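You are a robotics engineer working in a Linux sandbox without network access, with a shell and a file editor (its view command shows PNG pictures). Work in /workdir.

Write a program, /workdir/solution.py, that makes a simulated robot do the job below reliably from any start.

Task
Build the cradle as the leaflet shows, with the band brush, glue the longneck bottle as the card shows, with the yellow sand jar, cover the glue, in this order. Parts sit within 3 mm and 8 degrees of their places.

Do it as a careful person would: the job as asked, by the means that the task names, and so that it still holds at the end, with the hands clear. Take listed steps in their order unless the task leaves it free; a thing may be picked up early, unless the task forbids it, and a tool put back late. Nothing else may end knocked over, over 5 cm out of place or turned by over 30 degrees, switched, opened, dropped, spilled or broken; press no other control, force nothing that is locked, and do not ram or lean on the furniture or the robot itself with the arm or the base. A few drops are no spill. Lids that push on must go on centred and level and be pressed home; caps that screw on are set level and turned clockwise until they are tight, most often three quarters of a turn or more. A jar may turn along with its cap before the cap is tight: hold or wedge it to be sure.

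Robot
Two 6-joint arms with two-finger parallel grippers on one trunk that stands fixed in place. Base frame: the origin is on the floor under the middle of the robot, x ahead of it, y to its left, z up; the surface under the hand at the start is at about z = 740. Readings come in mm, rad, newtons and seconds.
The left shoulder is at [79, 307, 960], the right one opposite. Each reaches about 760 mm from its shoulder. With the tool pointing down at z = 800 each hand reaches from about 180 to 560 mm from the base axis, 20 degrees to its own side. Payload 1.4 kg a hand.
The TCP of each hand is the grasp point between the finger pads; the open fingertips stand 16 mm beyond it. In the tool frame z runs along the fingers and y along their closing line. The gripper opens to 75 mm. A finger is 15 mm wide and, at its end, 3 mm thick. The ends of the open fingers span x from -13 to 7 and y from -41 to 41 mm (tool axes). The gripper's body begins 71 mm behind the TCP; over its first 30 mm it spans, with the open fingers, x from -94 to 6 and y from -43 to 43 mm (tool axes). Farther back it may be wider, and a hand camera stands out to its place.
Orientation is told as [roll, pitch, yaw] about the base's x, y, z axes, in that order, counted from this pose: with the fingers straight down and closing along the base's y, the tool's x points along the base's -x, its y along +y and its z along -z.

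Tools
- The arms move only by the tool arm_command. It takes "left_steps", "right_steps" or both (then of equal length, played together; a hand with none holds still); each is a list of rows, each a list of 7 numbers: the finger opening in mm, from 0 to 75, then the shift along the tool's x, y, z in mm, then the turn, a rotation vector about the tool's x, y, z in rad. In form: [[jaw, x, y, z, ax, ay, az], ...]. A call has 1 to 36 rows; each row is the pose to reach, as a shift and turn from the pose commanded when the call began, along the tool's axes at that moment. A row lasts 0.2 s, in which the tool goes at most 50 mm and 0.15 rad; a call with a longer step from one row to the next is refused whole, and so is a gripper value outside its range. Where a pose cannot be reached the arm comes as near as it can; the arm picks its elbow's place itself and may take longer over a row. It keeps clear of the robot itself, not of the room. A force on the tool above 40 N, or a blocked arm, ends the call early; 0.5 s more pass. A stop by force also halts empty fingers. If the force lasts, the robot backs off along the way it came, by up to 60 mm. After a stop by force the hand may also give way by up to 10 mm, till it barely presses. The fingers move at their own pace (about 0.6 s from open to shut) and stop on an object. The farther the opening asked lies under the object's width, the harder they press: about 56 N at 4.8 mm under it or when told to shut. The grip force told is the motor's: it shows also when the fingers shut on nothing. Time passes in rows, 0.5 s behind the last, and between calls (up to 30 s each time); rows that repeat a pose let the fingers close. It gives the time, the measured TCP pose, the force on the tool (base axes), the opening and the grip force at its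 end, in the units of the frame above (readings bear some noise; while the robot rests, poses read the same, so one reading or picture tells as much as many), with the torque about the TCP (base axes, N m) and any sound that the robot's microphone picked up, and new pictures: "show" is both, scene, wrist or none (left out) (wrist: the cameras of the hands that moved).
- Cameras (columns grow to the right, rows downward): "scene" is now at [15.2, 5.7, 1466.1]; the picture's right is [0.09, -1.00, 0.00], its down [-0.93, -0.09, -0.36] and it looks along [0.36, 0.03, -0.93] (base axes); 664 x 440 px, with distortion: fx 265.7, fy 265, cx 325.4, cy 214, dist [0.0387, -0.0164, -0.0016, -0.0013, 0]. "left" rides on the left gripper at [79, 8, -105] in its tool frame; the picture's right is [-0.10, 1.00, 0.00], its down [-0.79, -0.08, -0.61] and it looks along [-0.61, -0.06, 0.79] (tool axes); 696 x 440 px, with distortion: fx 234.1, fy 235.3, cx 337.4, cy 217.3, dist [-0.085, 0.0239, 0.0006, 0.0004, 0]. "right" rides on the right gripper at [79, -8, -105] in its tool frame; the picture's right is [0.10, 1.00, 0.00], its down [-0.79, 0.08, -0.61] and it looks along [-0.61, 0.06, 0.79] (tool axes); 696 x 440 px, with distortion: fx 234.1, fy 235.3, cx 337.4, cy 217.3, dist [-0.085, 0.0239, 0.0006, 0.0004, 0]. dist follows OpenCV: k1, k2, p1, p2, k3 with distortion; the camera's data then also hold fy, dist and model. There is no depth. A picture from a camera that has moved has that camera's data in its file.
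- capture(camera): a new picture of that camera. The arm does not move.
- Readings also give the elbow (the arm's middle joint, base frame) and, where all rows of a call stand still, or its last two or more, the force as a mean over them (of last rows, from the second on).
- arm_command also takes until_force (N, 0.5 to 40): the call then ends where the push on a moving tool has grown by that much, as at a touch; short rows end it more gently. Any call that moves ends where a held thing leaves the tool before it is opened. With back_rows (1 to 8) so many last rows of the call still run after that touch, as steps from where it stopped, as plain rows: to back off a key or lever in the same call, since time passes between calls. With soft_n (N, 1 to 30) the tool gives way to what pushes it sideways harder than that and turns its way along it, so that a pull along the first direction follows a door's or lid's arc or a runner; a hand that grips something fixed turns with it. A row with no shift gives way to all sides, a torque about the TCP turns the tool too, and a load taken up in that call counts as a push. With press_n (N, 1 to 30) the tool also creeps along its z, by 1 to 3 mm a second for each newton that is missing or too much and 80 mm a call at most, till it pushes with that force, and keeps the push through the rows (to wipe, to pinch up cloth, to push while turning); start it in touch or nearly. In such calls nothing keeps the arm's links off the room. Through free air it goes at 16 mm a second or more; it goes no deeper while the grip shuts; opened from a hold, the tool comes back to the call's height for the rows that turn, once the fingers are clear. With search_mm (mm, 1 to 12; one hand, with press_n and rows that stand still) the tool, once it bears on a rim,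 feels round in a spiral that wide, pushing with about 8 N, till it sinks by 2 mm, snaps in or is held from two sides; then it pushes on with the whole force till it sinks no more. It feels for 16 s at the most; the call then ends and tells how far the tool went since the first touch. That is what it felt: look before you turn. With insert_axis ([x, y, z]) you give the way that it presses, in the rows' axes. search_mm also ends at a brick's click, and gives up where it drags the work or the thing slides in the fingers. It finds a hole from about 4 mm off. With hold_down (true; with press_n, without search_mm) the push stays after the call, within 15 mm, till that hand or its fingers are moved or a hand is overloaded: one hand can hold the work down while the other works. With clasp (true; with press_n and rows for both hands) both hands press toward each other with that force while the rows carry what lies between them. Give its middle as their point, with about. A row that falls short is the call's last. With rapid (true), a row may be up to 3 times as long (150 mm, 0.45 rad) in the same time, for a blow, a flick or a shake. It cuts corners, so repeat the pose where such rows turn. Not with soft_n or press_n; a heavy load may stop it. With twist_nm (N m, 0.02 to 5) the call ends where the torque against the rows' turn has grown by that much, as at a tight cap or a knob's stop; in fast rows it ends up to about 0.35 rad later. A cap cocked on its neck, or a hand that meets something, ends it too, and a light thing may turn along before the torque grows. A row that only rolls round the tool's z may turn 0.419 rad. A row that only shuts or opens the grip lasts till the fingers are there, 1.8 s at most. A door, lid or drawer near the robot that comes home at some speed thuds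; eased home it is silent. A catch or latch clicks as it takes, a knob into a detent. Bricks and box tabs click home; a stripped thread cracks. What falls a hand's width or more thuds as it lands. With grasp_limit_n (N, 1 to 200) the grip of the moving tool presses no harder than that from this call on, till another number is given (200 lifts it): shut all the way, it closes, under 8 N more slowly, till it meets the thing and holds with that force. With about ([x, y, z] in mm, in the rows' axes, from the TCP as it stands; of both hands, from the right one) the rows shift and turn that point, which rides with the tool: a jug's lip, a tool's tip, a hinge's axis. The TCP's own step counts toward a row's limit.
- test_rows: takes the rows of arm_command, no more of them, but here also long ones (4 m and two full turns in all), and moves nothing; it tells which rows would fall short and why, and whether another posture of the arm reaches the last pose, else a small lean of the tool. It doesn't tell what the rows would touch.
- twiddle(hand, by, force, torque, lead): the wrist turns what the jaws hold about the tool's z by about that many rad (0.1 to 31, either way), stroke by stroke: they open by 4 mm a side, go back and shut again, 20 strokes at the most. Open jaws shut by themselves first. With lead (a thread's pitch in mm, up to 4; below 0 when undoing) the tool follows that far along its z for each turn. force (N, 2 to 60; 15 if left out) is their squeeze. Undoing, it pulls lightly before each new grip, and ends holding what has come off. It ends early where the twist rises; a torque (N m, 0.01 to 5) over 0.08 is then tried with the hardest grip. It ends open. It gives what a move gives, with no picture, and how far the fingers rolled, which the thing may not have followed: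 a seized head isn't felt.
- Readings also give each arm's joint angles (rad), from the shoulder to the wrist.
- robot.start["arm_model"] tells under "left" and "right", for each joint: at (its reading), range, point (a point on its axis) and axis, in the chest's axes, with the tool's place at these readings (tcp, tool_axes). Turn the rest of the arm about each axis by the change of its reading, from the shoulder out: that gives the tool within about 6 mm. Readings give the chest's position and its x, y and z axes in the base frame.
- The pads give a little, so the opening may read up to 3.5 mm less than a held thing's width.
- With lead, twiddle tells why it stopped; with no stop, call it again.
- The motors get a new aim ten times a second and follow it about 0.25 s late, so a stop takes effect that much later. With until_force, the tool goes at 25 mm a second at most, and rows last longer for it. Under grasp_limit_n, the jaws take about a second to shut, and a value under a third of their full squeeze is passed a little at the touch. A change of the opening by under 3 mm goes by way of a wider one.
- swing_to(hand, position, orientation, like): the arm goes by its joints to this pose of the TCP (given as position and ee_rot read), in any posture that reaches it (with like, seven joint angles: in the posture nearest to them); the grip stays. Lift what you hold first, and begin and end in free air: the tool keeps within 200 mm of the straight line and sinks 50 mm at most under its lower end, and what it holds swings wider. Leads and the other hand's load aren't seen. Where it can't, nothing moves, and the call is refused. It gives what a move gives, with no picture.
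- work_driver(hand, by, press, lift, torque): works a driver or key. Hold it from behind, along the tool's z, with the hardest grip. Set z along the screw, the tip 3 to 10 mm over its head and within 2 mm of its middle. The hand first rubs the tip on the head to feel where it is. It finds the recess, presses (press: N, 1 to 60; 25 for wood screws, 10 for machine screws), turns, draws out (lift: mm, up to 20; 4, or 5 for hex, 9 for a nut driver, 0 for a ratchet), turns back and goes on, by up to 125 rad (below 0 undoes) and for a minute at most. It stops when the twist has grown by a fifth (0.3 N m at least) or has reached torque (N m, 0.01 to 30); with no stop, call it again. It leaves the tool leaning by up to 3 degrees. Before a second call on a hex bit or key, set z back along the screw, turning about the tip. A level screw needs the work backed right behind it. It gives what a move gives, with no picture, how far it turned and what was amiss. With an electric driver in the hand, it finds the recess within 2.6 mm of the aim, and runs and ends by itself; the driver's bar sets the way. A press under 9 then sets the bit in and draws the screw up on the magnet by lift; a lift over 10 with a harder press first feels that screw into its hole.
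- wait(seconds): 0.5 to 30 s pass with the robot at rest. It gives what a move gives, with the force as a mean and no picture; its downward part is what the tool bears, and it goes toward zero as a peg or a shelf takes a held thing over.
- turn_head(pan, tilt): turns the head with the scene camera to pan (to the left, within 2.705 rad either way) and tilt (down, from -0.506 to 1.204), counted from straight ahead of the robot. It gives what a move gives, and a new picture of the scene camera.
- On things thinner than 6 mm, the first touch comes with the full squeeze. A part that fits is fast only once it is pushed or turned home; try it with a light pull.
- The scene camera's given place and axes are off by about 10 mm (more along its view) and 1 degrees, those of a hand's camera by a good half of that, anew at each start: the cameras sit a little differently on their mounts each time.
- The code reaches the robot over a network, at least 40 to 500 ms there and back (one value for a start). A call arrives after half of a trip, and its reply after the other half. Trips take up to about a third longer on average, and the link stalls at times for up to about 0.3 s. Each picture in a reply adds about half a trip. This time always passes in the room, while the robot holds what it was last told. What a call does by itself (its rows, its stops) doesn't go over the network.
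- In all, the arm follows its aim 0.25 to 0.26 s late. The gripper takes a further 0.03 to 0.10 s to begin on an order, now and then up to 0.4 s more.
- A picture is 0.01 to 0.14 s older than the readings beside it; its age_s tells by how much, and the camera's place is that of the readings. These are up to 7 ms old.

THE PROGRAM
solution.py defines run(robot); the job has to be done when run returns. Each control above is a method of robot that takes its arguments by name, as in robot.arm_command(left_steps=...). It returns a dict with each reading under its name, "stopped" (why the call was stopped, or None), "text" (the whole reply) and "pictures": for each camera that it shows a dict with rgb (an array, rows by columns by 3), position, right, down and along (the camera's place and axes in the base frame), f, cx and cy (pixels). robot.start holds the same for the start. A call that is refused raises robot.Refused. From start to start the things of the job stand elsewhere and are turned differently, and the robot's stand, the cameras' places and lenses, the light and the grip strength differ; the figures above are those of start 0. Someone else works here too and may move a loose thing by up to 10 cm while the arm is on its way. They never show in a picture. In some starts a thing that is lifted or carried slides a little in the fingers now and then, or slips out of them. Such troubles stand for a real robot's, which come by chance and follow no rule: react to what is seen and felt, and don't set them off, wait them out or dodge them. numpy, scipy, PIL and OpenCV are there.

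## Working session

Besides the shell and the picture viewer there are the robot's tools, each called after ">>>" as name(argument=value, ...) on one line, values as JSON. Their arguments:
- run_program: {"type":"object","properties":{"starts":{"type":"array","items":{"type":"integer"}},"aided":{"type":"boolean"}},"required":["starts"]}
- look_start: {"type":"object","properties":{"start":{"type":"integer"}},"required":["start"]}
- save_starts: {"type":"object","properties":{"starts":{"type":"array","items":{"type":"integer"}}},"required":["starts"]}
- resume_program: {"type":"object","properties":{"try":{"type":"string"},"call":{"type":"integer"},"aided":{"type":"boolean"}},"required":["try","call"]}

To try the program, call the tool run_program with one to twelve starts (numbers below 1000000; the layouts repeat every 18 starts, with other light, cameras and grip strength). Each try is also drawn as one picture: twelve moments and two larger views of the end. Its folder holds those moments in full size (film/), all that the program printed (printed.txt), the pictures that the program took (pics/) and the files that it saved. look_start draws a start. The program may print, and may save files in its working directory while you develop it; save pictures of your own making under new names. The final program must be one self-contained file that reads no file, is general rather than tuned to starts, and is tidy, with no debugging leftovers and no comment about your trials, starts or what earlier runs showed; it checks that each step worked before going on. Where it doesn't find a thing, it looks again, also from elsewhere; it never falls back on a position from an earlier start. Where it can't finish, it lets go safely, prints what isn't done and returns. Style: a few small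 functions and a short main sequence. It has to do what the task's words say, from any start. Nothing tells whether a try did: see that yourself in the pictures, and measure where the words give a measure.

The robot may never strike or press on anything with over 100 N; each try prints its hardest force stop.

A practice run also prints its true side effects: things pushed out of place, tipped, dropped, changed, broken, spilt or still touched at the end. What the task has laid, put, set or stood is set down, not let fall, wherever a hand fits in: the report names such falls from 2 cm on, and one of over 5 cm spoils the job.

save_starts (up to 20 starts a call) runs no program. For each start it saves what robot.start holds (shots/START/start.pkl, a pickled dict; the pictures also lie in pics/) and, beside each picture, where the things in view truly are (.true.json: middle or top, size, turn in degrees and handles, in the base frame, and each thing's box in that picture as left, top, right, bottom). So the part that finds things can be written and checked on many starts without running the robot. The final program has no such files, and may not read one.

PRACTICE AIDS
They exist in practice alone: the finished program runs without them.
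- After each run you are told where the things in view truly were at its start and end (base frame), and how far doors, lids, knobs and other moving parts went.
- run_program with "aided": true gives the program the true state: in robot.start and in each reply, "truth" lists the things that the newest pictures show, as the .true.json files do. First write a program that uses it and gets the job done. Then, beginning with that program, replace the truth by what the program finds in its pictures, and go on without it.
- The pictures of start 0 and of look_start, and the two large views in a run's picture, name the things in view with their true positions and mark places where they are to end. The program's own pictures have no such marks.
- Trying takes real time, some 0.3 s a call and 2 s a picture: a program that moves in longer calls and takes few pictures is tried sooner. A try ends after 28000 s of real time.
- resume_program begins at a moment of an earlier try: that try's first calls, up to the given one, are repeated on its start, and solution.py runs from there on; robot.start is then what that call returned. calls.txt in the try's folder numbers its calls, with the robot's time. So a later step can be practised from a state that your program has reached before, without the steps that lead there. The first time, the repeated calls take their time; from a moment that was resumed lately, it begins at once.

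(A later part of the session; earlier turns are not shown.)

View /workdir/tmp/v.png

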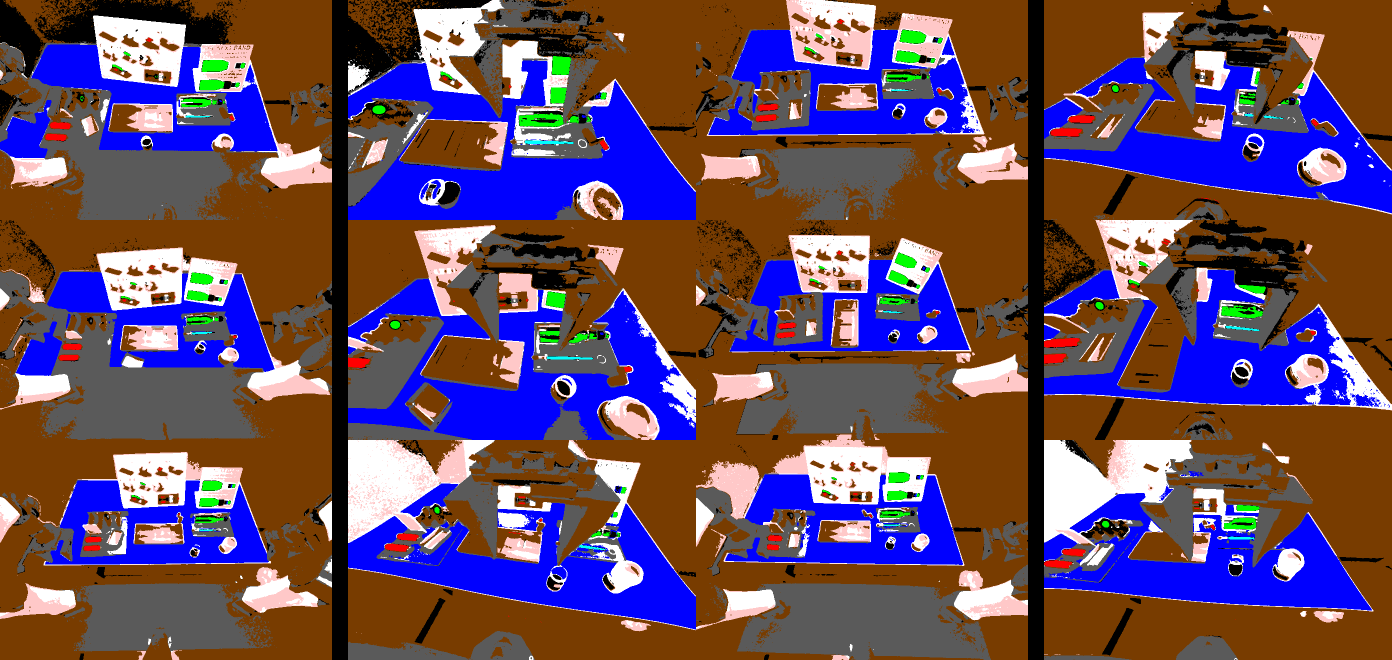

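```bash
cd /workdir && wc -l src/*.py dev/* && cat dev/build.sh && cat src/a_geometry.py src/b_shapes.py
```

```text
   161 src/a_geometry.py
    59 src/b_shapes.py
   277 src/c_vision.py
   232 src/d_arm.py
   141 src/e_plan.py
   103 src/f_bench.py
   170 src/g_handle.py
   104 src/h_find.py
   153 src/i_build.py
   239 src/j_glue.py
     6 dev/build.sh
    80 dev/calib.py
    86 dev/debug.py
    19 dev/e1.py
    18 dev/e10.py
    25 dev/e11.py
    24 dev/e12.py
    18 dev/e2.py
    38 dev/e3.py
    43 dev/e4.py
    11 dev/e5.py
    37 dev/e6.py
    63 dev/e7.py
    34 dev/e7lib.py
     8 dev/e8.py
    19 dev/e9.py
    48 dev/fake.py
    14 dev/fake_more.py
     5 dev/fits.py
    31 dev/ft.py
    24 dev/lib.py
    78 dev/lib0.py
     7 dev/s1.py
    16 dev/slips.py
     4 dev/sub.py
     4 dev/tail.sh
     7 dev/track.py
    60 dev/view.py
  2466 total
#!/bin/bash
# build.sh            -> final program ; build.sh debug [experiment.py] -> with the harness
cd /workdir
if [ -z "$1" ]; then for f in src/*.py; do cat $f; echo; done | grep -v '# DEBUG' > solution.py
else (for f in src/*.py; do cat $f; echo; done; cat dev/debug.py $2) > solution.py; fi
python3 -c "exec(open('solution.py').read())" && wc -l solution.py
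"""Builds the bottle cradle, glues the next band of the bottle and covers the glue with sand.

Every thing has a small solid model.  The models' edges are fitted to the pictures, and one Kalman
filter keeps the places of all things together with the errors of the arms and of the cameras.
Lengths are in mm; poses are 4 x 4 matrices in the base frame.
"""
import collections
import functools
import itertools

import cv2
import numpy as np
from scipy.spatial.transform import Rotation

cv2.setNumThreads(1)
TABLE = 740.0
DEG = np.pi / 180
RANDOM = np.random.default_rng(0)


class Trouble(Exception):
    """A step did not work."""


# ---------------------------------------------------------------- poses

def shift(x=0.0, y=0.0, z=0.0):
    return np.array([[1, 0, 0, x], [0, 1, 0, y], [0, 0, 1, z], [0, 0, 0, 1.0]])


def turn(axis, angle):
    pose, i, j = np.eye(4), (axis + 1) % 3, (axis + 2) % 3
    pose[i, i] = pose[j, j] = np.cos(angle)
    pose[j, i] = np.sin(angle)
    pose[i, j] = -pose[j, i]
    return pose


def rx(degrees):
    return turn(0, degrees * DEG)


def ry(degrees):
    return turn(1, degrees * DEG)


def rz(degrees):
    return turn(2, degrees * DEG)


inv, norm = np.linalg.inv, np.linalg.norm


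def from_step(step):
    """The pose for a shift and a rotation vector."""
    pose = shift(*step[:3])
    pose[:3, :3] = cv2.Rodrigues(np.array(step[3:], float))[0]
    return pose


def to_step(pose):
    return np.r_[pose[:3, 3], Rotation.from_matrix(pose[:3, :3]).as_rotvec()]


def apply(pose, points):
    return np.asarray(points) @ pose[:3, :3].T + pose[:3, 3]


def unit(vectors):
    return vectors / (norm(vectors, axis=-1, keepdims=True) + 1e-12)


def heading(vector):
    return np.arctan2(vector[1], vector[0]) / DEG


def wrapped(degrees):
    return (degrees + 180) % 360 - 180


# ---------------------------------------------------------------- solids

class Solid:
    """Edges (two ends and the normals of both faces), which of them are sharp, triangles that hide things,
    and boxes to keep clear of (middle, half size, and which two axes span a round section)."""

    def __init__(self, edges=(), sharp=(), triangles=(), boxes=()):
        self.edges = np.reshape(edges, (-1, 4, 3))
        self.sharp = np.array(sharp, bool)
        self.triangles = np.reshape(triangles, (-1, 3, 3))
        self.boxes = np.reshape(boxes, (-1, 3, 3))

    def __add__(self, other):
        return Solid(np.r_[self.edges, other.edges], np.r_[self.sharp, other.sharp],
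                     np.r_[self.triangles, other.triangles], np.r_[self.boxes, other.boxes])

    def points(self):
        """Some points all over its edges."""
        points = np.concatenate([np.linspace(a, b, int(norm(b - a) / 20) + 1, endpoint=False) for a, b in self.edges[:, :2]])
        return points[np.unique(np.round(points / 10), axis=0, return_index=True)[1]]

    def unmarked(self):
        return Solid(triangles=self.triangles, boxes=self.boxes)

    def see_through(self):
        return Solid(self.edges, self.sharp, boxes=self.boxes)

    def hollow(self, wall, floor):
        """The same with a floor and four walls in place of its one box, which stands on the origin."""
        x, y, z = self.boxes[0, 1] * (1, 1, 2)
        parts = [(-x, x, -y, y, 0, floor), (-x, wall - x, -y, y, 0, z), (x - wall, x, -y, y, 0, z),
                 (-x, x, -y, wall - y, 0, z), (-x, x, y - wall, y, 0, z)]
        return Solid(self.edges, self.sharp, self.triangles, [block(*part).boxes for part in parts])


def loft(rings, crease=50, stride=1):
    """The solid through rings of corners that run anticlockwise about the way from ring to ring."""
    rings = np.array(rings, float)
    after = np.roll(rings, -1, 1)
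    sides = unit(np.cross(after[1:] - rings[:-1], rings[1:] - after[:-1]))
    caps = unit(np.cross(rings, after).sum(1, keepdims=True)) * np.ones_like(rings)
    faces = np.r_[-caps[:1], sides, caps[-1:]]
    edges = np.r_[np.stack([rings, after, faces[:-1], faces[1:]], 2).reshape(-1, 4, 3),
                  np.stack([rings[:-1], rings[1:], sides, np.roll(sides, 1, 1)], 2).reshape(-1, 4, 3)]
    few = rings[:, ::stride]
    few = np.r_[few[:1, :1] * np.ones_like(few[:1]), few, few[-1:, :1] * np.ones_like(few[:1])]
    after = np.roll(few, -1, 1)
    triangles = np.r_[np.stack([few[:-1], after[:-1], after[1:]], 2)[1:], np.stack([few[:-1], after[1:], few[1:]], 2)[:-1]]
    low, high = rings.min((0, 1)), rings.max((0, 1))
    box = (low + high) / 2, (high - low) / 2, (abs(caps[0, 0]) < 0.5) * (stride > 1)
    return Solid(edges, (edges[:, 2] * edges[:, 3]).sum(1) < np.cos(crease * DEG), triangles, box)


def lathe(profile, pose=np.eye(4), crease=50):
    """A turned solid from (height, radius) pairs."""
    angle = np.arange(36) * 10 * DEG
    rings = [np.c_[r * np.cos(angle), r * np.sin(angle), np.full(36, z)] for z, r in profile]
    return loft(apply(pose, rings), crease, stride=3)


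def oblong(x0, x1, y0, y1, z):
    return [(x0, y0, z), (x1, y0, z), (x1, y1, z), (x0, y1, z)]


def block(x0, x1, y0, y1, z0, z1):
    return loft([oblong(x0, x1, y0, y1, z) for z in (z0, z1)])


def plate(half, thickness):
    """An upright plate across x from one half of its outline: (y, z) pairs from the foot to the top."""
    outline = [(0, 0)] + list(half) + [(-y, z) for y, z in half[::-1]]
    return loft([[(x, y, z) for y, z in outline] for x in (-thickness / 2, thickness / 2)])


def mark(corners):
    """A closed line on a face that looks up."""
    up = (0, 0, 1)
    return Solid([(a, b, up, up) for a, b in zip(corners, np.roll(corners, -1, 0))], [True] * len(corners))


# ---------------------------------------------------------------- the things of the job

ALONG_X = ry(90)
SLOTS = [(-136.6, 0, 9.6, 32.5), (-117.6, 0, 9.6, 70.6), (-24.6, 0, 9.6, 70.6),
         (42.1, 0, 63.2, 105.5), (42.1, 62.1, 74.7, 5.3), (89.1, 0, 9.6, 48.5)]
BED = sum((mark(oblong(x - dx / 2, x + dx / 2, y - dy / 2, y + dy / 2, 0)) for x, y, dx, dy in SLOTS),
          block(-150, 150, -72, 72, -16, 0))
CHEEK = plate([(34.5, 0), (34.5, 10.8), (44.9, 10.8), (44.9, 39.1), (41.8, 41.7), (29.9, 41.7), (27.5, 37.5),
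               (27.5, 26.6), (20.4, 26.6), (20.4, 32.3), (18.8, 35.6), (10, 28.8)], 8.7)
FORK = plate([(23.7, 0), (23.7, 11), (29.8, 11), (29.8, 65.4), (27.2, 69), (17.7, 69), (13.8, 55.9), (6.3, 48.4)], 8.7)
STOP = (plate([(15.5, 0), (15.5, 11), (23.7, 11), (23.7, 73.8), (13.9, 85.7)], 8.7)
        + lathe([(-6, 14.9), (6, 14.9)], shift(z=63.7) @ ALONG_X))
GUARD = plate([(37.1, 0), (37.1, 88.3), (29.2, 95.9)], 4.7)
ROLLER = lathe([(-41, 10), (-40, 11), (40, 11), (41, 10)], ALONG_X) + lathe([(-54.4, 2.5), (54.4, 2.5)], ALONG_X)
PAN = loft([[(26 * np.sign(np.cos(q)) + 5 * np.cos(q + a), 47 * np.sign(np.sin(q)) + 5 * np.sin(q + a), z)
             for q in np.arange(45, 360, 90) * DEG for a in np.arange(-45, 46, 30) * DEG] for z in (0, 22)]).hollow(1, 1)
BOTTLE = (lathe([(0, 27.5), (4, 30.2), (118, 30.2), (128, 27.8), (142, 20.7)], ALONG_X, 80)
          + lathe([(142, 20.7), (152, 18), (162, 17), (184.7, 15.2)], ALONG_X, 179)
          + lathe([(151, 18.4), (153, 18)], ALONG_X)
          + lathe([(184.7, 15.1), (208, 13.2)], ALONG_X) + lathe([(208, 13.1), (227.5, 13.1)], ALONG_X))
CRANK = (lathe([(0, 7.5), (2, 9), (14.2, 9)], ALONG_X) + lathe([(14.2, 11.8), (40.7, 11.8)], ALONG_X)
         + block(40.7, 48.3, -8.9, 36, -7.1, 7.1) + lathe([(48.3, 6.8), (72.2, 6.8), (73.7, 5.3)], shift(y=27.2) @ ALONG_X))
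BRUSH = (lathe([(-91.5, 2), (-88, 3.6), (-82, 4.7), (-77, 4.3), (-73.3, 3)], ALONG_X) + lathe([(-73.3, 2.9), (-51.5, 3.3)], ALONG_X)
         + lathe([(-51.5, 3.4), (-35, 3.8), (-10, 3.8), (20, 3.5), (70, 2.5), (91, 1.8)], ALONG_X))
GLUE_JAR = (lathe([(0, 30), (5, 32.4), (45, 32), (62, 33.4), (72, 33.4), (78, 30), (81, 24.3)], crease=80)
            + lathe([(81, 24.3), (93.6, 24.3)]))
SAND_JAR = lathe([(0, 21), (3, 22.8), (62, 22.8), (68, 21.5), (77.3, 21.5)], crease=70)


def tray(half_depth):
    return (block(-130, 130, -half_depth, half_depth, 0, 10.5).see_through().hollow(4.3, 6)
            + block(-130, 130, half_depth - 5.3, half_depth, 6, 42)
            + mark(oblong(-125.7, 125.7, 4.3 - half_depth, half_depth - 4.3, 10.5)))


def sign(half_width, height, lean):
    """A sheet that leans back from its foot on the y axis, with the room behind it."""
    depth = height * np.tan(lean * DEG)
    wedge = loft([[(0, y, 0), (depth, y, height), (depth + 25, y, 0)] for y in (-half_width, half_width)])
    steps = [block(share * depth, depth + 25, -half_width, half_width, 0, (share + 0.1) * height).boxes for share in np.arange(10) / 10]
    face = wedge.edges[:, :2, 0].max(1) < depth + 1
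    return Solid(wedge.edges[face], wedge.sharp[face], wedge.triangles, steps)


# Sections of a finger: z, its back and front in x, its inner and outer face in y.
FINGER = np.array([(-60, -66, 8.9, 2.3, 23.4), (-49.5, -64.5, 5.9, 3.4, 23.1), (-12.2, -30.3, 5.7, 1, 7.6),
                   (1.5, -18.2, 5.6, 0.2, 5.2), (15.4, -5.7, 5.4, 0.2, 2.8)])


def finger_rings(sections, opening, side):
    half = 0.504 * opening
    return np.array([[(back, half + inner, z), (front, half + inner, z), (front, half + outer, z),
                      (back, half + inner + 1.5, z)][::side] for z, back, front, inner, outer in sections]) * (1, side, 1)


def gripper(opening):
    return sum((loft(finger_rings(FINGER, opening, side), 179) for side in (1, -1)),
               block(-94, 8, -60, 60, -200, -58).unmarked())
```

```bash
cd /workdir && cat src/c_vision.py src/d_arm.py
```

```text
# ---------------------------------------------------------------- what is known of the room

NOWHERE = shift(z=-5000)


def spread(xy, z, tilt, yaw):
    """Standard deviations of a pose, from mm and degrees."""
    return np.array([xy, xy, z, tilt * DEG, tilt * DEG, yaw * DEG])


class Room:
    """All frames, with the covariance of their errors."""

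    def __init__(self):
        self.frames = []
        self.covariance = np.zeros((0, 0))

    def join(self, frame):
        self.frames.append(frame)
        self.covariance = np.pad(self.covariance, (0, 6))
        return slice(len(self.covariance) - 6, len(self.covariance))

    def triangles(self, but=()):
        return np.concatenate([apply(frame.pose, frame.solid.triangles) for frame in self.frames if frame not in but])

    def state(self):
        return [frame.local for frame in self.frames], self.covariance.copy()

    def restore(self, state, change=None):
        """Returns to a state, corrected by a change of all errors."""
        self.covariance = state[1].copy()
        for frame, local in zip(self.frames, state[0]):
            frame.local = local
            if change is not None:
                frame.correct(change[frame.rows])


class Frame:
    """A thing or a camera, placed on its parent (on the floor without one)."""

    def __init__(self, room, name, solid=Solid()):
        self.room, self.name, self.solid, self.parent, self.local = room, name, solid, None, NOWHERE
        self.rows = room.join(self)

    @property
    def pose(self):
        return self.parent.pose @ self.local if self.parent else self.local

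    @property
    def place(self):
        return self.pose[:3, 3]

    def correct(self, change):
        self.local = self.local @ from_step(change)

    def own_twists(self):
        pose = self.pose
        axes = pose[:3, :3]
        return np.block([[axes, np.cross(pose[:3, 3], axes.T).T], [np.zeros((3, 3)), axes]])

    def twists(self):
        """How each error in the room moves this frame."""
        twists = self.parent.twists() if self.parent else np.zeros((6, len(self.room.covariance)))
        twists[:, self.rows] += self.own_twists()
        return twists

    def doubt(self, deviations, about=None):
        """Allows for an unseen move, along the frame's own axes or those of another."""
        moves = (inv(self.own_twists()) @ about.own_twists() if about else np.eye(6)) * deviations
        self.room.covariance[self.rows, self.rows] += moves @ moves.T

    def fade(self, keep, deviations):
        """Keeps only a share of what was known of a small passing error."""
        self.local = from_step(keep * to_step(self.local))
        self.room.covariance[self.rows] *= keep
        self.room.covariance[:, self.rows] *= keep
        self.doubt(deviations * np.sqrt(1 - keep ** 2))

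    def assume(self, parent, local, deviations, about=None):
        """Forgets what was known of this frame."""
        self.parent, self.local = parent, local
        self.room.covariance[self.rows] = self.room.covariance[:, self.rows] = 0
        self.doubt(deviations, about)

    def attach(self, parent):
        """From now on the frame moves with another parent."""
        mix = np.eye(len(self.room.covariance))
        mix[self.rows] = inv(self.own_twists()) @ (self.twists() - (parent.twists() if parent else 0))
        self.room.covariance = mix @ self.room.covariance @ mix.T
        self.parent, self.local = parent, inv(parent.pose) @ self.pose if parent else self.pose


# ---------------------------------------------------------------- pictures

# Ranges of hue (degrees), saturation and value.
COLOURS = {"red": ((-20, 10), (110, 255), (50, 255)), "brown": ((-6, 34), (32, 200), (50, 255)),
           "wood": ((22, 50), (60, 200), (70, 255)), "yellow": ((32, 66), (85, 255), (30, 255)),
           "green": ((60, 165), (80, 255), (20, 255)), "teal": ((165, 198), (80, 255), (60, 255)),
           "blue": ((196, 236), (28, 160), (100, 255)), "white": ((-60, 300), (0, 60), (120, 255)),
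           "dark": ((-60, 300), (0, 70), (0, 150)), "grey": ((-60, 300), (0, 75), (40, 255))}


def sample(image, spots):
    spots = np.float32(spots)
    return cv2.remap(image, spots[..., 0], spots[..., 1], cv2.INTER_LINEAR, borderMode=cv2.BORDER_REPLICATE)


def hidden(points, triangles):
    """Which points lie behind the triangles, all in a camera's axes."""
    a, b, c = triangles.transpose(1, 0, 2)
    normals = np.cross(b - a, c - a)
    offsets = (normals * a).sum(1)
    front = offsets < -1e-6
    rays = np.float32(points - 1.5 * unit(points))
    behind = rays @ np.float32(normals[front].T) < np.float32(offsets[front])
    for start, end in ((a, b), (b, c), (c, a)):
        behind &= rays @ np.float32(np.cross(start[front], end[front]).T) <= 0
    return behind.any(1)


class Picture:
    """A picture, to which the solids of things are fitted."""

    def __init__(self, camera, data):
        self.camera, self.room, self.rgb = camera, camera.room, data["rgb"]
        self.focus = np.array([data["f"], data.get("fy", data["f"])])
        self.centre = np.array([data["cx"], data["cy"]])
        self.lens = np.array(data.get("dist", np.zeros(5)), float)
        self.size = np.array(self.rgb.shape[1::-1])
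        tone = cv2.GaussianBlur(np.float32(self.rgb), (0, 0), 0.7)
        level = cv2.GaussianBlur(tone.mean(2), (0, 0), 5)[..., None] + 40
        self.slopes = [cv2.Sobel(tone, -1, dx, 1 - dx, scale=1 / 8) / level for dx in (1, 0)]
        self.maps = {}

    def project(self, points):
        """Pixels of points in the camera's axes."""
        x, y, z = np.moveaxis(points, -1, 0)
        depth = np.maximum(z, 0.4 * np.sqrt(x * x + y * y) + 1e-6)
        x, y = x / depth, y / depth
        k1, k2, p1, p2, _ = self.lens
        r2 = x * x + y * y
        gain = 1 + k1 * r2 + k2 * r2 * r2 + 2 * (p1 * y + p2 * x)
        return np.stack([x * gain + p2 * r2, y * gain + p1 * r2], -1) * self.focus + self.centre

    def pixels(self, points):
        return self.project(apply(inv(self.camera.pose), points))

    def rays(self, pixels):
        """The lines of sight of these pixels, scaled to rise by one."""
        flat = cv2.undistortPoints(((pixels - self.centre) / self.focus)[:, None], np.eye(3), self.lens)[:, 0]
        rays = np.c_[flat, np.ones(len(flat))] @ self.camera.pose[:3, :3].T
        return rays / np.minimum(rays[:, 2:], -0.01)

    def mask(self, colour):
        if colour not in self.maps:
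            hue, saturation, value = cv2.split(np.float32(cv2.cvtColor(cv2.blur(self.rgb, (3, 3)), cv2.COLOR_RGB2HSV)))
            tones = (2 * hue + 60) % 360 - 60, saturation, value
            self.maps[colour] = np.all([(low <= tone) & (tone <= high) for tone, (low, high) in zip(tones, COLOURS[colour])], 0)
        return self.maps[colour] if colour == "blue" else self.maps[colour] & ~self.mask("blue")

    def colour_share(self, colour, points):
        """The share of the points, over their last axis, that show this colour."""
        pixels = self.pixels(points)
        spots = np.int32(np.clip(pixels + 0.5, 0, self.size - 1))
        return (self.mask(colour)[spots[..., 1], spots[..., 0]] & self.shows(pixels)).mean(-1)

    def shows(self, pixels):
        return ((pixels > 3) & (pixels < self.size - 4)).all(-1)

    def outline(self, thing, triangles, count=220):
        """Points on the visible edges of a thing and the edges' directions, in its own axes."""
        seen = inv(self.camera.pose) @ thing.pose
        edges = thing.solid.edges
        facing = (edges[:, 2:] * unit(inv(seen)[:3, 3] - edges[:, :2].mean(1))[:, None]).sum(2)
        edges = edges[(facing.max(1) > 0) & ((facing.min(1) <= 0) | thing.solid.sharp & (facing.min(1) > 0.15))]
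        lengths = norm(np.diff(self.project(apply(seen, edges[:, :2])), axis=1)[:, 0], axis=1) + 1e-9
        marks = np.arange(0.5, lengths.sum(), max(2.0, lengths.sum() / count))
        which = np.searchsorted(lengths.cumsum(), marks)
        along = edges[which, 1] - edges[which, 0]
        points = edges[which, 1] - along * ((lengths.cumsum()[which] - marks) / lengths[which])[:, None]
        keep = self.shows(self.project(apply(seen, points)))
        keep[keep] = ~hidden(apply(seen, points[keep]), triangles)
        return points[keep], unit(along[keep])

    def outlines(self, things):
        triangles = apply(inv(self.camera.pose), self.room.triangles())
        return [(thing, *self.outline(thing, triangles, 600 // len(things) + 60)) for thing in things]

    def linearise(self, outlines):
        """The outlines' pixels and normals, and how each error in the room moves the pixels."""
        parts, own = [], self.camera.twists()
        for thing, points, directions in outlines:
            pose = thing.pose
            points = apply(pose, points)
            pixels = self.pixels(points)
            slope = (self.pixels(points[:, None] + 0.01 * np.eye(3)) - pixels[:, None]).transpose(0, 2, 1) * 100
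            tangents = unit(np.einsum("nij,nj->ni", slope, directions @ pose[:3, :3].T))
            moves = np.concatenate([slope, np.cross(points[:, None], slope)], 2) @ (thing.twists() - own)
            parts.append((pixels, tangents[:, ::-1] * [1, -1], moves))
        return [np.concatenate(part) for part in zip(*parts)]

    def edge_score(self, pixels, normals, blur):
        """How near the pixels lie to edges with these normals, as a mean over the last axis of points."""
        if 0 not in self.maps:
            gx, gy = self.slopes
            xx, xy, yy = (np.einsum("ijk,ijk->ij", a, b) for a, b in ((gx, gx), (gx, gy), (gy, gy)))
            power = xx + yy + 0.02 ** 2
            self.maps[0] = [np.maximum(((xx - yy) * np.cos(a) + 2 * xy * np.sin(a)) / power - 0.5, 0) * 2
                            for a in np.float32(np.arange(8) * np.pi / 4)]
        if blur not in self.maps:
            wide = np.ones((int(blur) // 2 * 2 + 1,) * 2)
            self.maps[blur] = np.array([cv2.GaussianBlur(cv2.dilate(cv2.blur(m, (3, 3)), wide), (0, 0), 0.6 * blur)
                                        for m in self.maps[0]])
        way = np.int32(np.round(np.arctan2(normals[..., 1], normals[..., 0]) * 8 / np.pi)) % 8
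        spots = np.int32(np.clip(pixels + 0.5, 0, self.size - 1))
        return (self.maps[blur][way, spots[..., 1], spots[..., 0]] * self.shows(pixels)).mean(-1)

    def search(self, outlines):
        """The likely change of the errors that lays the outlines best on edges, by annealed sampling."""
        pixels, normals, moves = (part[::len(part) // 150 + 1] for part in self.linearise(outlines))
        values, vectors = np.linalg.eigh(self.room.covariance)
        root = vectors * np.sqrt(np.maximum(values, 0))
        modes, sizes, mix = np.linalg.svd(moves.reshape(-1, len(root)) @ root, full_matrices=False)
        reach = sizes / np.sqrt(len(pixels))
        n = int((reach > 0.7).sum())
        if n == 0:
            return np.zeros(len(root))
        modes, tries = np.float32(modes[:, :n] * sizes[:n]).T, RANDOM.normal(size=(3000, n)) * 1.2
        for blur in [b for b in (8, 8, 4, 4, 4, 2, 2, 2, 1, 1) if b <= max(2, reach[0])]:
            spots = np.float32(pixels) + (np.float32(tries) @ modes).reshape(len(tries), -1, 2)
            scores = self.edge_score(spots, normals, blur) - 0.003 * (tries ** 2).sum(1)
            best = tries[np.argsort(-scores)[:30]]
            jitter = RANDOM.normal(size=(720, n)) * np.minimum(0.5, 0.6 * blur / reach[:n]) * RANDOM.random((720, 1))
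            tries = np.r_[best, np.repeat(best, 24, 0) + jitter]
        return root @ mix[:n].T @ tries[0]

    def nearest_edges(self, pixels, normals, reach):
        """How far along each normal the most likely edge lies, and how clear it is (0 to 1)."""
        steps = np.arange(-2 * reach - 1, 2 * reach + 1.1, 0.5)
        gx, gy = (sample(s, pixels[:, None] + steps[:, None] * normals[:, None]) for s in self.slopes)
        nx, ny = normals.T[:, :, None, None]
        across, along = norm(gx * nx + gy * ny, axis=2), norm(gx * ny - gy * nx, axis=2)
        low, mid, high = across[:, :-2], across[:, 1:-1], across[:, 2:]
        clear = mid ** 2 / (mid ** 2 + 0.025 ** 2) * ((mid >= low) & (mid > high) & (mid > 1.8 * along[:, 1:-1]))
        pick = np.arange(len(pixels)), np.argmax(clear * np.exp(-0.5 * (steps[1:-1] / reach) ** 2), 1)
        peak = np.maximum(across - 0.6 * mid[pick][:, None], 0) * (abs(steps - steps[1:-1][pick[1], None]) < 1.1)
        return (peak @ steps) / (peak.sum(1) + 1e-9), clear[pick]

    def fit(self, *things, need=0.35):
        """Corrects the room so that the things' edges meet the picture's, if the needed share of them does.

        Returns that share, or 0 with nothing changed.
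        """
        before, outlines = self.room.state(), self.outlines(things)
        if sum(len(points) for _, points, _ in outlines) < 15:
            return 0.0
        change, covariance = self.search(outlines), before[1]
        for round_, reach in enumerate((3, 2, 1.5, 1.5, 1, 1)):
            self.room.restore(before, change)
            outlines = self.outlines(things) if round_ in (0, 3) else outlines
            pixels, normals, moves = self.linearise(outlines)
            if len(pixels) < 15:
                self.room.restore(before)
                return 0.0
            gaps, clear = self.nearest_edges(pixels, normals, reach)
            rows = np.einsum("ni,nij->nj", normals, moves)
            weighted = rows.T * clear / (1 + (gaps / (0.6 * reach)) ** 2) ** 2
            after = covariance @ inv(np.eye(len(change)) + weighted @ rows @ covariance)
            change = after @ (weighted @ (gaps + rows @ change))
        share = np.mean((clear > 0.3) & (abs(gaps) < 1))
        self.last = pixels, gaps, clear, share  # DEBUG
        if share < need:
            self.room.restore(before)
            return 0.0
        self.room.restore((before[0], (after + after.T) / 2), change)
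        return share

# ---------------------------------------------------------------- the arms

LINKS = [shift(*link) for link in ((0, 0, 60), (20, 0, 0), (0, 0, 264), (245, 0, 60), (0, 0, -74), (0, 0, 0))]
AXES = (2, 1, 1, 1, 0, 2)
DOWN = ry(180)
UP = np.array([0, 0, 1.0])
WRIST = np.arange(6) > 2
FLANGE = shift(-44, 0, -166.3) @ DOWN
LOWEST = np.array([-2.5, -1.536, -1.15, -3.107, -1.536, -2.059])
HIGHEST = np.array([2.5, 2.059, 1.483, -0.035, 1.536, 2.059])
BACKLASH = np.array([4.7, 1.3, 1.3, 1.3, 1.3, 1.3]) / 1000
FRICTION = np.array([(4.3, 21, 12, 14, 15, 13), (4, 28, 20, 14, 15, 13)]) / 1000
STIFFNESS = np.array([80, 80, 80, 10, 10, 10]) * 1000.0
CAMERA_MOUNTS = {"left": (79, 8, -105, -0.497, -0.5475, 1.602), "right": (79, -8, -105, -0.5335, -0.4837, 1.4157)}
PASSING_ERROR = spread(0.9, 0.8, 0.15, 0.15)


def chain(angles):
    """The poses of the six joints and of the tool, from the arm's foot."""
    poses = [np.eye(4)]
    for link, axis, angle in zip(LINKS, AXES, angles):
        poses.append(poses[-1] @ link @ turn(axis, angle))
    return np.array(poses[1:] + [poses[-1] @ FLANGE])


def unchain(pose):
    """The joint angles that give the tool this pose, or None if it is too far."""
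    wrist = inv(LINKS[0]) @ pose @ inv(FLANGE)
    swing = np.arctan2(wrist[1, 3], wrist[0, 3])
    wrist = turn(2, -swing) @ wrist
    pitch = np.arctan2(wrist[0, 2], wrist[2, 2])
    x, z = wrist[0, 3] - 20 + 74 * np.sin(pitch), wrist[2, 3] + 74 * np.cos(pitch)
    upper, fore = 264, np.hypot(245, 60)
    cosine = (x * x + z * z - upper ** 2 - fore ** 2) / (2 * upper * fore)
    if abs(cosine) > 1:
        return None
    bend = np.arccos(cosine)
    shoulder, elbow = np.arctan2(x, z) - np.arctan2(fore * np.sin(bend), upper + fore * cosine), bend - np.arctan2(245, 60)
    return np.array([swing, shoulder, elbow, pitch - shoulder - elbow,
                     -np.arcsin(np.clip(wrist[1, 2], -1, 1)), np.arctan2(wrist[1, 0], wrist[1, 1])])


def rows_needed(way):
    """How many rows each step between these joint angles takes at full speed."""
    poses = np.array([chain(angles)[-1] for angles in way])
    turns = np.arccos(np.clip(((poses[1:, :3, :3] * poses[:-1, :3, :3]).sum((1, 2)) - 1) / 2, -1, 1))
    return np.max([norm(np.diff(poses[:, :3, 3], axis=0), axis=1) / 48, turns / 0.145,
                   abs(np.diff(way, axis=0)).max(1) / 0.25], 0) + 1e-9


def resample(way, marks, wanted):
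    return np.array([np.interp(wanted, marks, joint) for joint in np.transpose(way)]).T


def paced(way, pace):
    """The way's joint angles row by row, easing in and out."""
    marks = np.r_[0, rows_needed(way).cumsum()]
    row = np.arange(int(marks[-1] / pace + min(3.0, 1 + 3 * marks[-1] / pace)))
    steps = np.minimum(1, np.minimum(0.5 * (row + 1), 0.33 * (row[::-1] + 1)))
    return resample(way, marks, marks[-1] * steps.cumsum() / steps.sum())


class Joints(Frame):
    """The end of an arm; its `local` holds the errors of the joints' readings."""

    readings = np.zeros(6)

    @property
    def pose(self):
        return self.parent.pose @ chain(self.readings + self.local)[-1]

    def correct(self, change):
        self.local = self.local + change

    def own_twists(self, angles=None):
        poses = self.parent.pose @ chain(self.readings + self.local if angles is None else angles)
        axes = poses[range(6), :3, AXES]
        return np.c_[np.cross(poses[:6, :3, 3], axes), axes].T


class Arm:
    """Moves to true poses: it allows for the errors of the readings, for backlash, friction and load."""

    def __init__(self, robot, room, name, side):
        self.robot, self.name, self.side = robot, name, side
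        self.foot, self.joints = Frame(room, "foot"), Joints(room, "joints")
        self.tool, self.camera = Frame(room, "gripper"), Frame(room, "camera")
        self.foot.assume(None, shift(60, 300 * side, 900) @ turn(1, -0.018), (10, 3, 4, 0.004, 0.007, 0.002))
        self.joints.assume(self.foot, np.array([0, 0, 0.01, 0, 0, 0]), (0.008, 0.008, 0.01, 0.05, 0.03, 0.04))
        self.tool.assume(self.joints, np.eye(4), PASSING_ERROR)
        self.camera.assume(self.tool, from_step(CAMERA_MOUNTS[name]), spread(3, 7, 0.5, 0.5))
        self.friction, self.held, self.sweep = FRICTION.copy(), None, []
        self.note(robot.start, None)
        self.aim, self.jaw = self.motors, 75

    @property
    def angles(self):
        return self.joints.readings + self.joints.local

    def note(self, reply, rests):
        """Takes in the readings; `rests` are the joints' readings where each last turned back."""
        q, side = reply[self.name + "_joint angles"], self.side
        self.motors = np.array([-side * q[0], q[1], q[3] - np.pi / 2, q[4] - np.pi / 2, side * (q[5] - np.pi / 2), side * q[6]])
        readings = self.motors if rests is None else np.clip(rests, self.motors - BACKLASH, self.motors + BACKLASH)
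        self.tool.fade(np.exp(-0.08 - norm(readings - self.joints.readings) / 0.3), PASSING_ERROR)
        self.joints.readings, self.reply = readings, reply
        self.opening = reply[self.name + "_gripper_width"]
        self.tool.solid = gripper(self.opening)

    def solve(self, pose, margin=0.04):
        """The true joint angles for a pose of the tool, or None if it is out of reach."""
        angles = unchain(inv(self.foot.pose) @ pose @ inv(self.tool.local))
        return angles if angles is not None and self.leeway(angles) > margin else None

    def leeway(self, angles):
        motors = angles - self.joints.local
        return min((motors - LOWEST).min(), (HIGHEST - motors).min())

    def give(self, angles, push):
        """How far the joints yield to the held thing's weight and to a push (a point of the tool and a force)."""
        loads = [push] if push else []
        if self.held:
            loads.append((apply(self.held.local, self.held.middle), (0, 0, self.held.weight)))
        twists, pose = self.joints.own_twists(angles), self.foot.pose @ chain(angles)[-1]
        return sum((np.r_[force, np.cross(apply(pose, point), force)] for point, force in loads), np.zeros(6)) @ twists / STIFFNESS

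    def steps(self, way, push=None):
        """The rows that lead the joints along a way of true angles."""
        at, self.rests, self.sense, aims = self.joints.readings, self.joints.readings, np.zeros(6), [self.aim]
        for angles, ahead in zip(way, np.r_[way[1:], way[-1:]]):
            wanted = angles - self.joints.local + 0.6 * (ahead - angles) * WRIST
            moves = abs(wanted - at) > (0.001, 0.0015, 0.0015, 0.0005, 0.0005, 0.002)
            sense = np.where(moves, np.sign(wanted - at), self.sense)
            self.rests, self.sense, at = np.where(sense != self.sense, at, self.rests), sense, np.where(moves, wanted, at)
            friction = np.where(sense > 0, *self.friction)
            friction[1] += 6.5e-5 * (norm(chain(angles)[4, :2, 3]) - 400)
            self.wanted = at + sense * BACKLASH
            aims.append(self.wanted + sense * friction + self.give(angles, push))
        marks = np.r_[0, np.ceil(rows_needed(aims)).cumsum()]
        return np.clip(resample(aims, marks, np.arange(marks[-1]) + 1), LOWEST + 0.005, HIGHEST - 0.005)

    def rows(self, aims):
        origin, self.aim = inv(chain(self.aim)[-1]), aims[-1]
        return [[float(self.jaw), *to_step(origin @ chain(aim)[-1]).tolist()] for aim in aims]

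    def send(self, aims, beside=None, **options):
        """Plays the motors' aims, and beside them those for the other arm."""
        plans = {self: aims} if beside is None else {self: aims, self.other: beside}
        rows = np.arange(max(map(len, plans.values())))
        for part in np.split(rows, rows[36::36]):
            reply = self.robot.arm_command(**{arm.name + "_steps": arm.rows(np.take(plan, part, 0, mode="clip"))
                                              for arm, plan in plans.items()}, **options)
            for arm in plans:
                arm.note(reply, arm.rests)
            if reply["stopped"] or "out of reach" in reply["text"]:
                for arm in plans:
                    arm.regain()
                break
        for arm in plans:
            arm.rests = arm.joints.readings
        return reply

    def regain(self):
        """After a call that ended by itself, aims the motors at where they stand."""
        self.aim = np.clip(self.motors, LOWEST + 0.005, HIGHEST - 0.005)
        pose = shift(60, 300 * self.side, 900) @ chain(self.aim)[-1] @ DOWN
        self.note(self.robot.swing_to(hand=self.name, position=pose[:3, 3].tolist(),
                                      orientation=Rotation.from_matrix(pose[:3, :3]).as_euler("xyz").tolist()), self.rests)

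    def follow(self, way, pace=0.8):
        """Moves through free air, and learns the friction from how far the joints fall short."""
        reply = self.send(self.steps(paced([self.angles, *way], pace)))
        if reply["stopped"]:
            raise Trouble(f"the {self.name} arm stopped: {reply['stopped']}")
        short = np.clip(self.sense * (self.wanted - self.motors), -0.005, 0.005)
        self.friction = np.clip(self.friction + 0.2 * short * [self.sense > 0, self.sense < 0], 0.5 * FRICTION, 1.5 * FRICTION)

    def straight(self, start, goal):
        step = to_step(inv(start) @ goal)
        shares = np.linspace(0, 1, int(norm(step[:3]) / 10 + norm(step[3:]) / 0.08) + 2)[1:]
        way = [self.solve(start @ from_step(step * share), 0.01) for share in shares]
        if any(angles is None for angles in way):
            raise Trouble(f"a place is out of the {self.name} arm's reach")
        return way

    def slide(self, *goals, pace=0.25):
        """Moves the tool in straight lines."""
        poses = [self.tool.pose, *goals]
        self.follow(sum((self.straight(a, b) for a, b in zip(poses, goals)), []), pace)

    def slopes(self, point):
        """How each joint moves a point of the tool and turns the tool."""
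        twists = self.joints.own_twists()
        return np.r_[twists[:3] + np.cross(twists[3:].T, apply(self.tool.pose, point)).T, twists[3:]]

    def trim(self, goal, point=(0, 0, 0), loose=UP, within=0.6):
        """Brings a point of the tool close to its place (less so along `loose`), with the wrist alone where that will do."""
        weight = np.diag([1.0, 1, 1, 12, 12, 45]) - 0.75 * np.pad(np.outer(loose, loose), (0, 3))
        for _ in range(3):
            pose, slopes = self.tool.pose, weight @ self.slopes(point) * WRIST
            miss = weight @ np.r_[apply(goal, point) - apply(pose, point), to_step(goal @ inv(pose))[3:]]
            change = np.linalg.pinv(slopes) @ miss
            if norm(miss - slopes @ change) > 1.3 * within:
                self.slide(goal)
            elif norm(slopes @ change) > within:
                self.follow([self.angles + change])
            else:
                return

    def press(self, goal, point, force, shake=None, pace=0.06):
        """Moves into touch and pushes with a force; then the wrist may shake the point to and fro."""
        way = paced([self.angles, *self.straight(self.tool.pose, goal)], pace)
        if shake is not None:
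            phase = np.linspace(0, 5 * np.pi, 16)
            moves = np.c_[np.outer(np.sin(phase), shake[:2]), 0.015 * np.sin(0.8 * phase)] * np.linspace(0.3, 1, 16)[:, None]
            way = np.r_[way, way[-1] + moves @ np.linalg.pinv(self.slopes(point)[[0, 1, 5]] * WRIST).T]
        reply = self.send(self.steps(way, (point, force)))
        self.tool.doubt(spread(1.5, 1, 0.3, 0.3))
        return reply

    def rest(self, rows=1, **options):
        self.rests = self.joints.readings
        return self.send([self.aim] * rows, **options)

    def grip(self, opening, **options):
        self.jaw = opening
        self.rest(**options)

    def look(self):
        return Picture(self.camera, self.rest(show="wrist")["pictures"][self.name])
```

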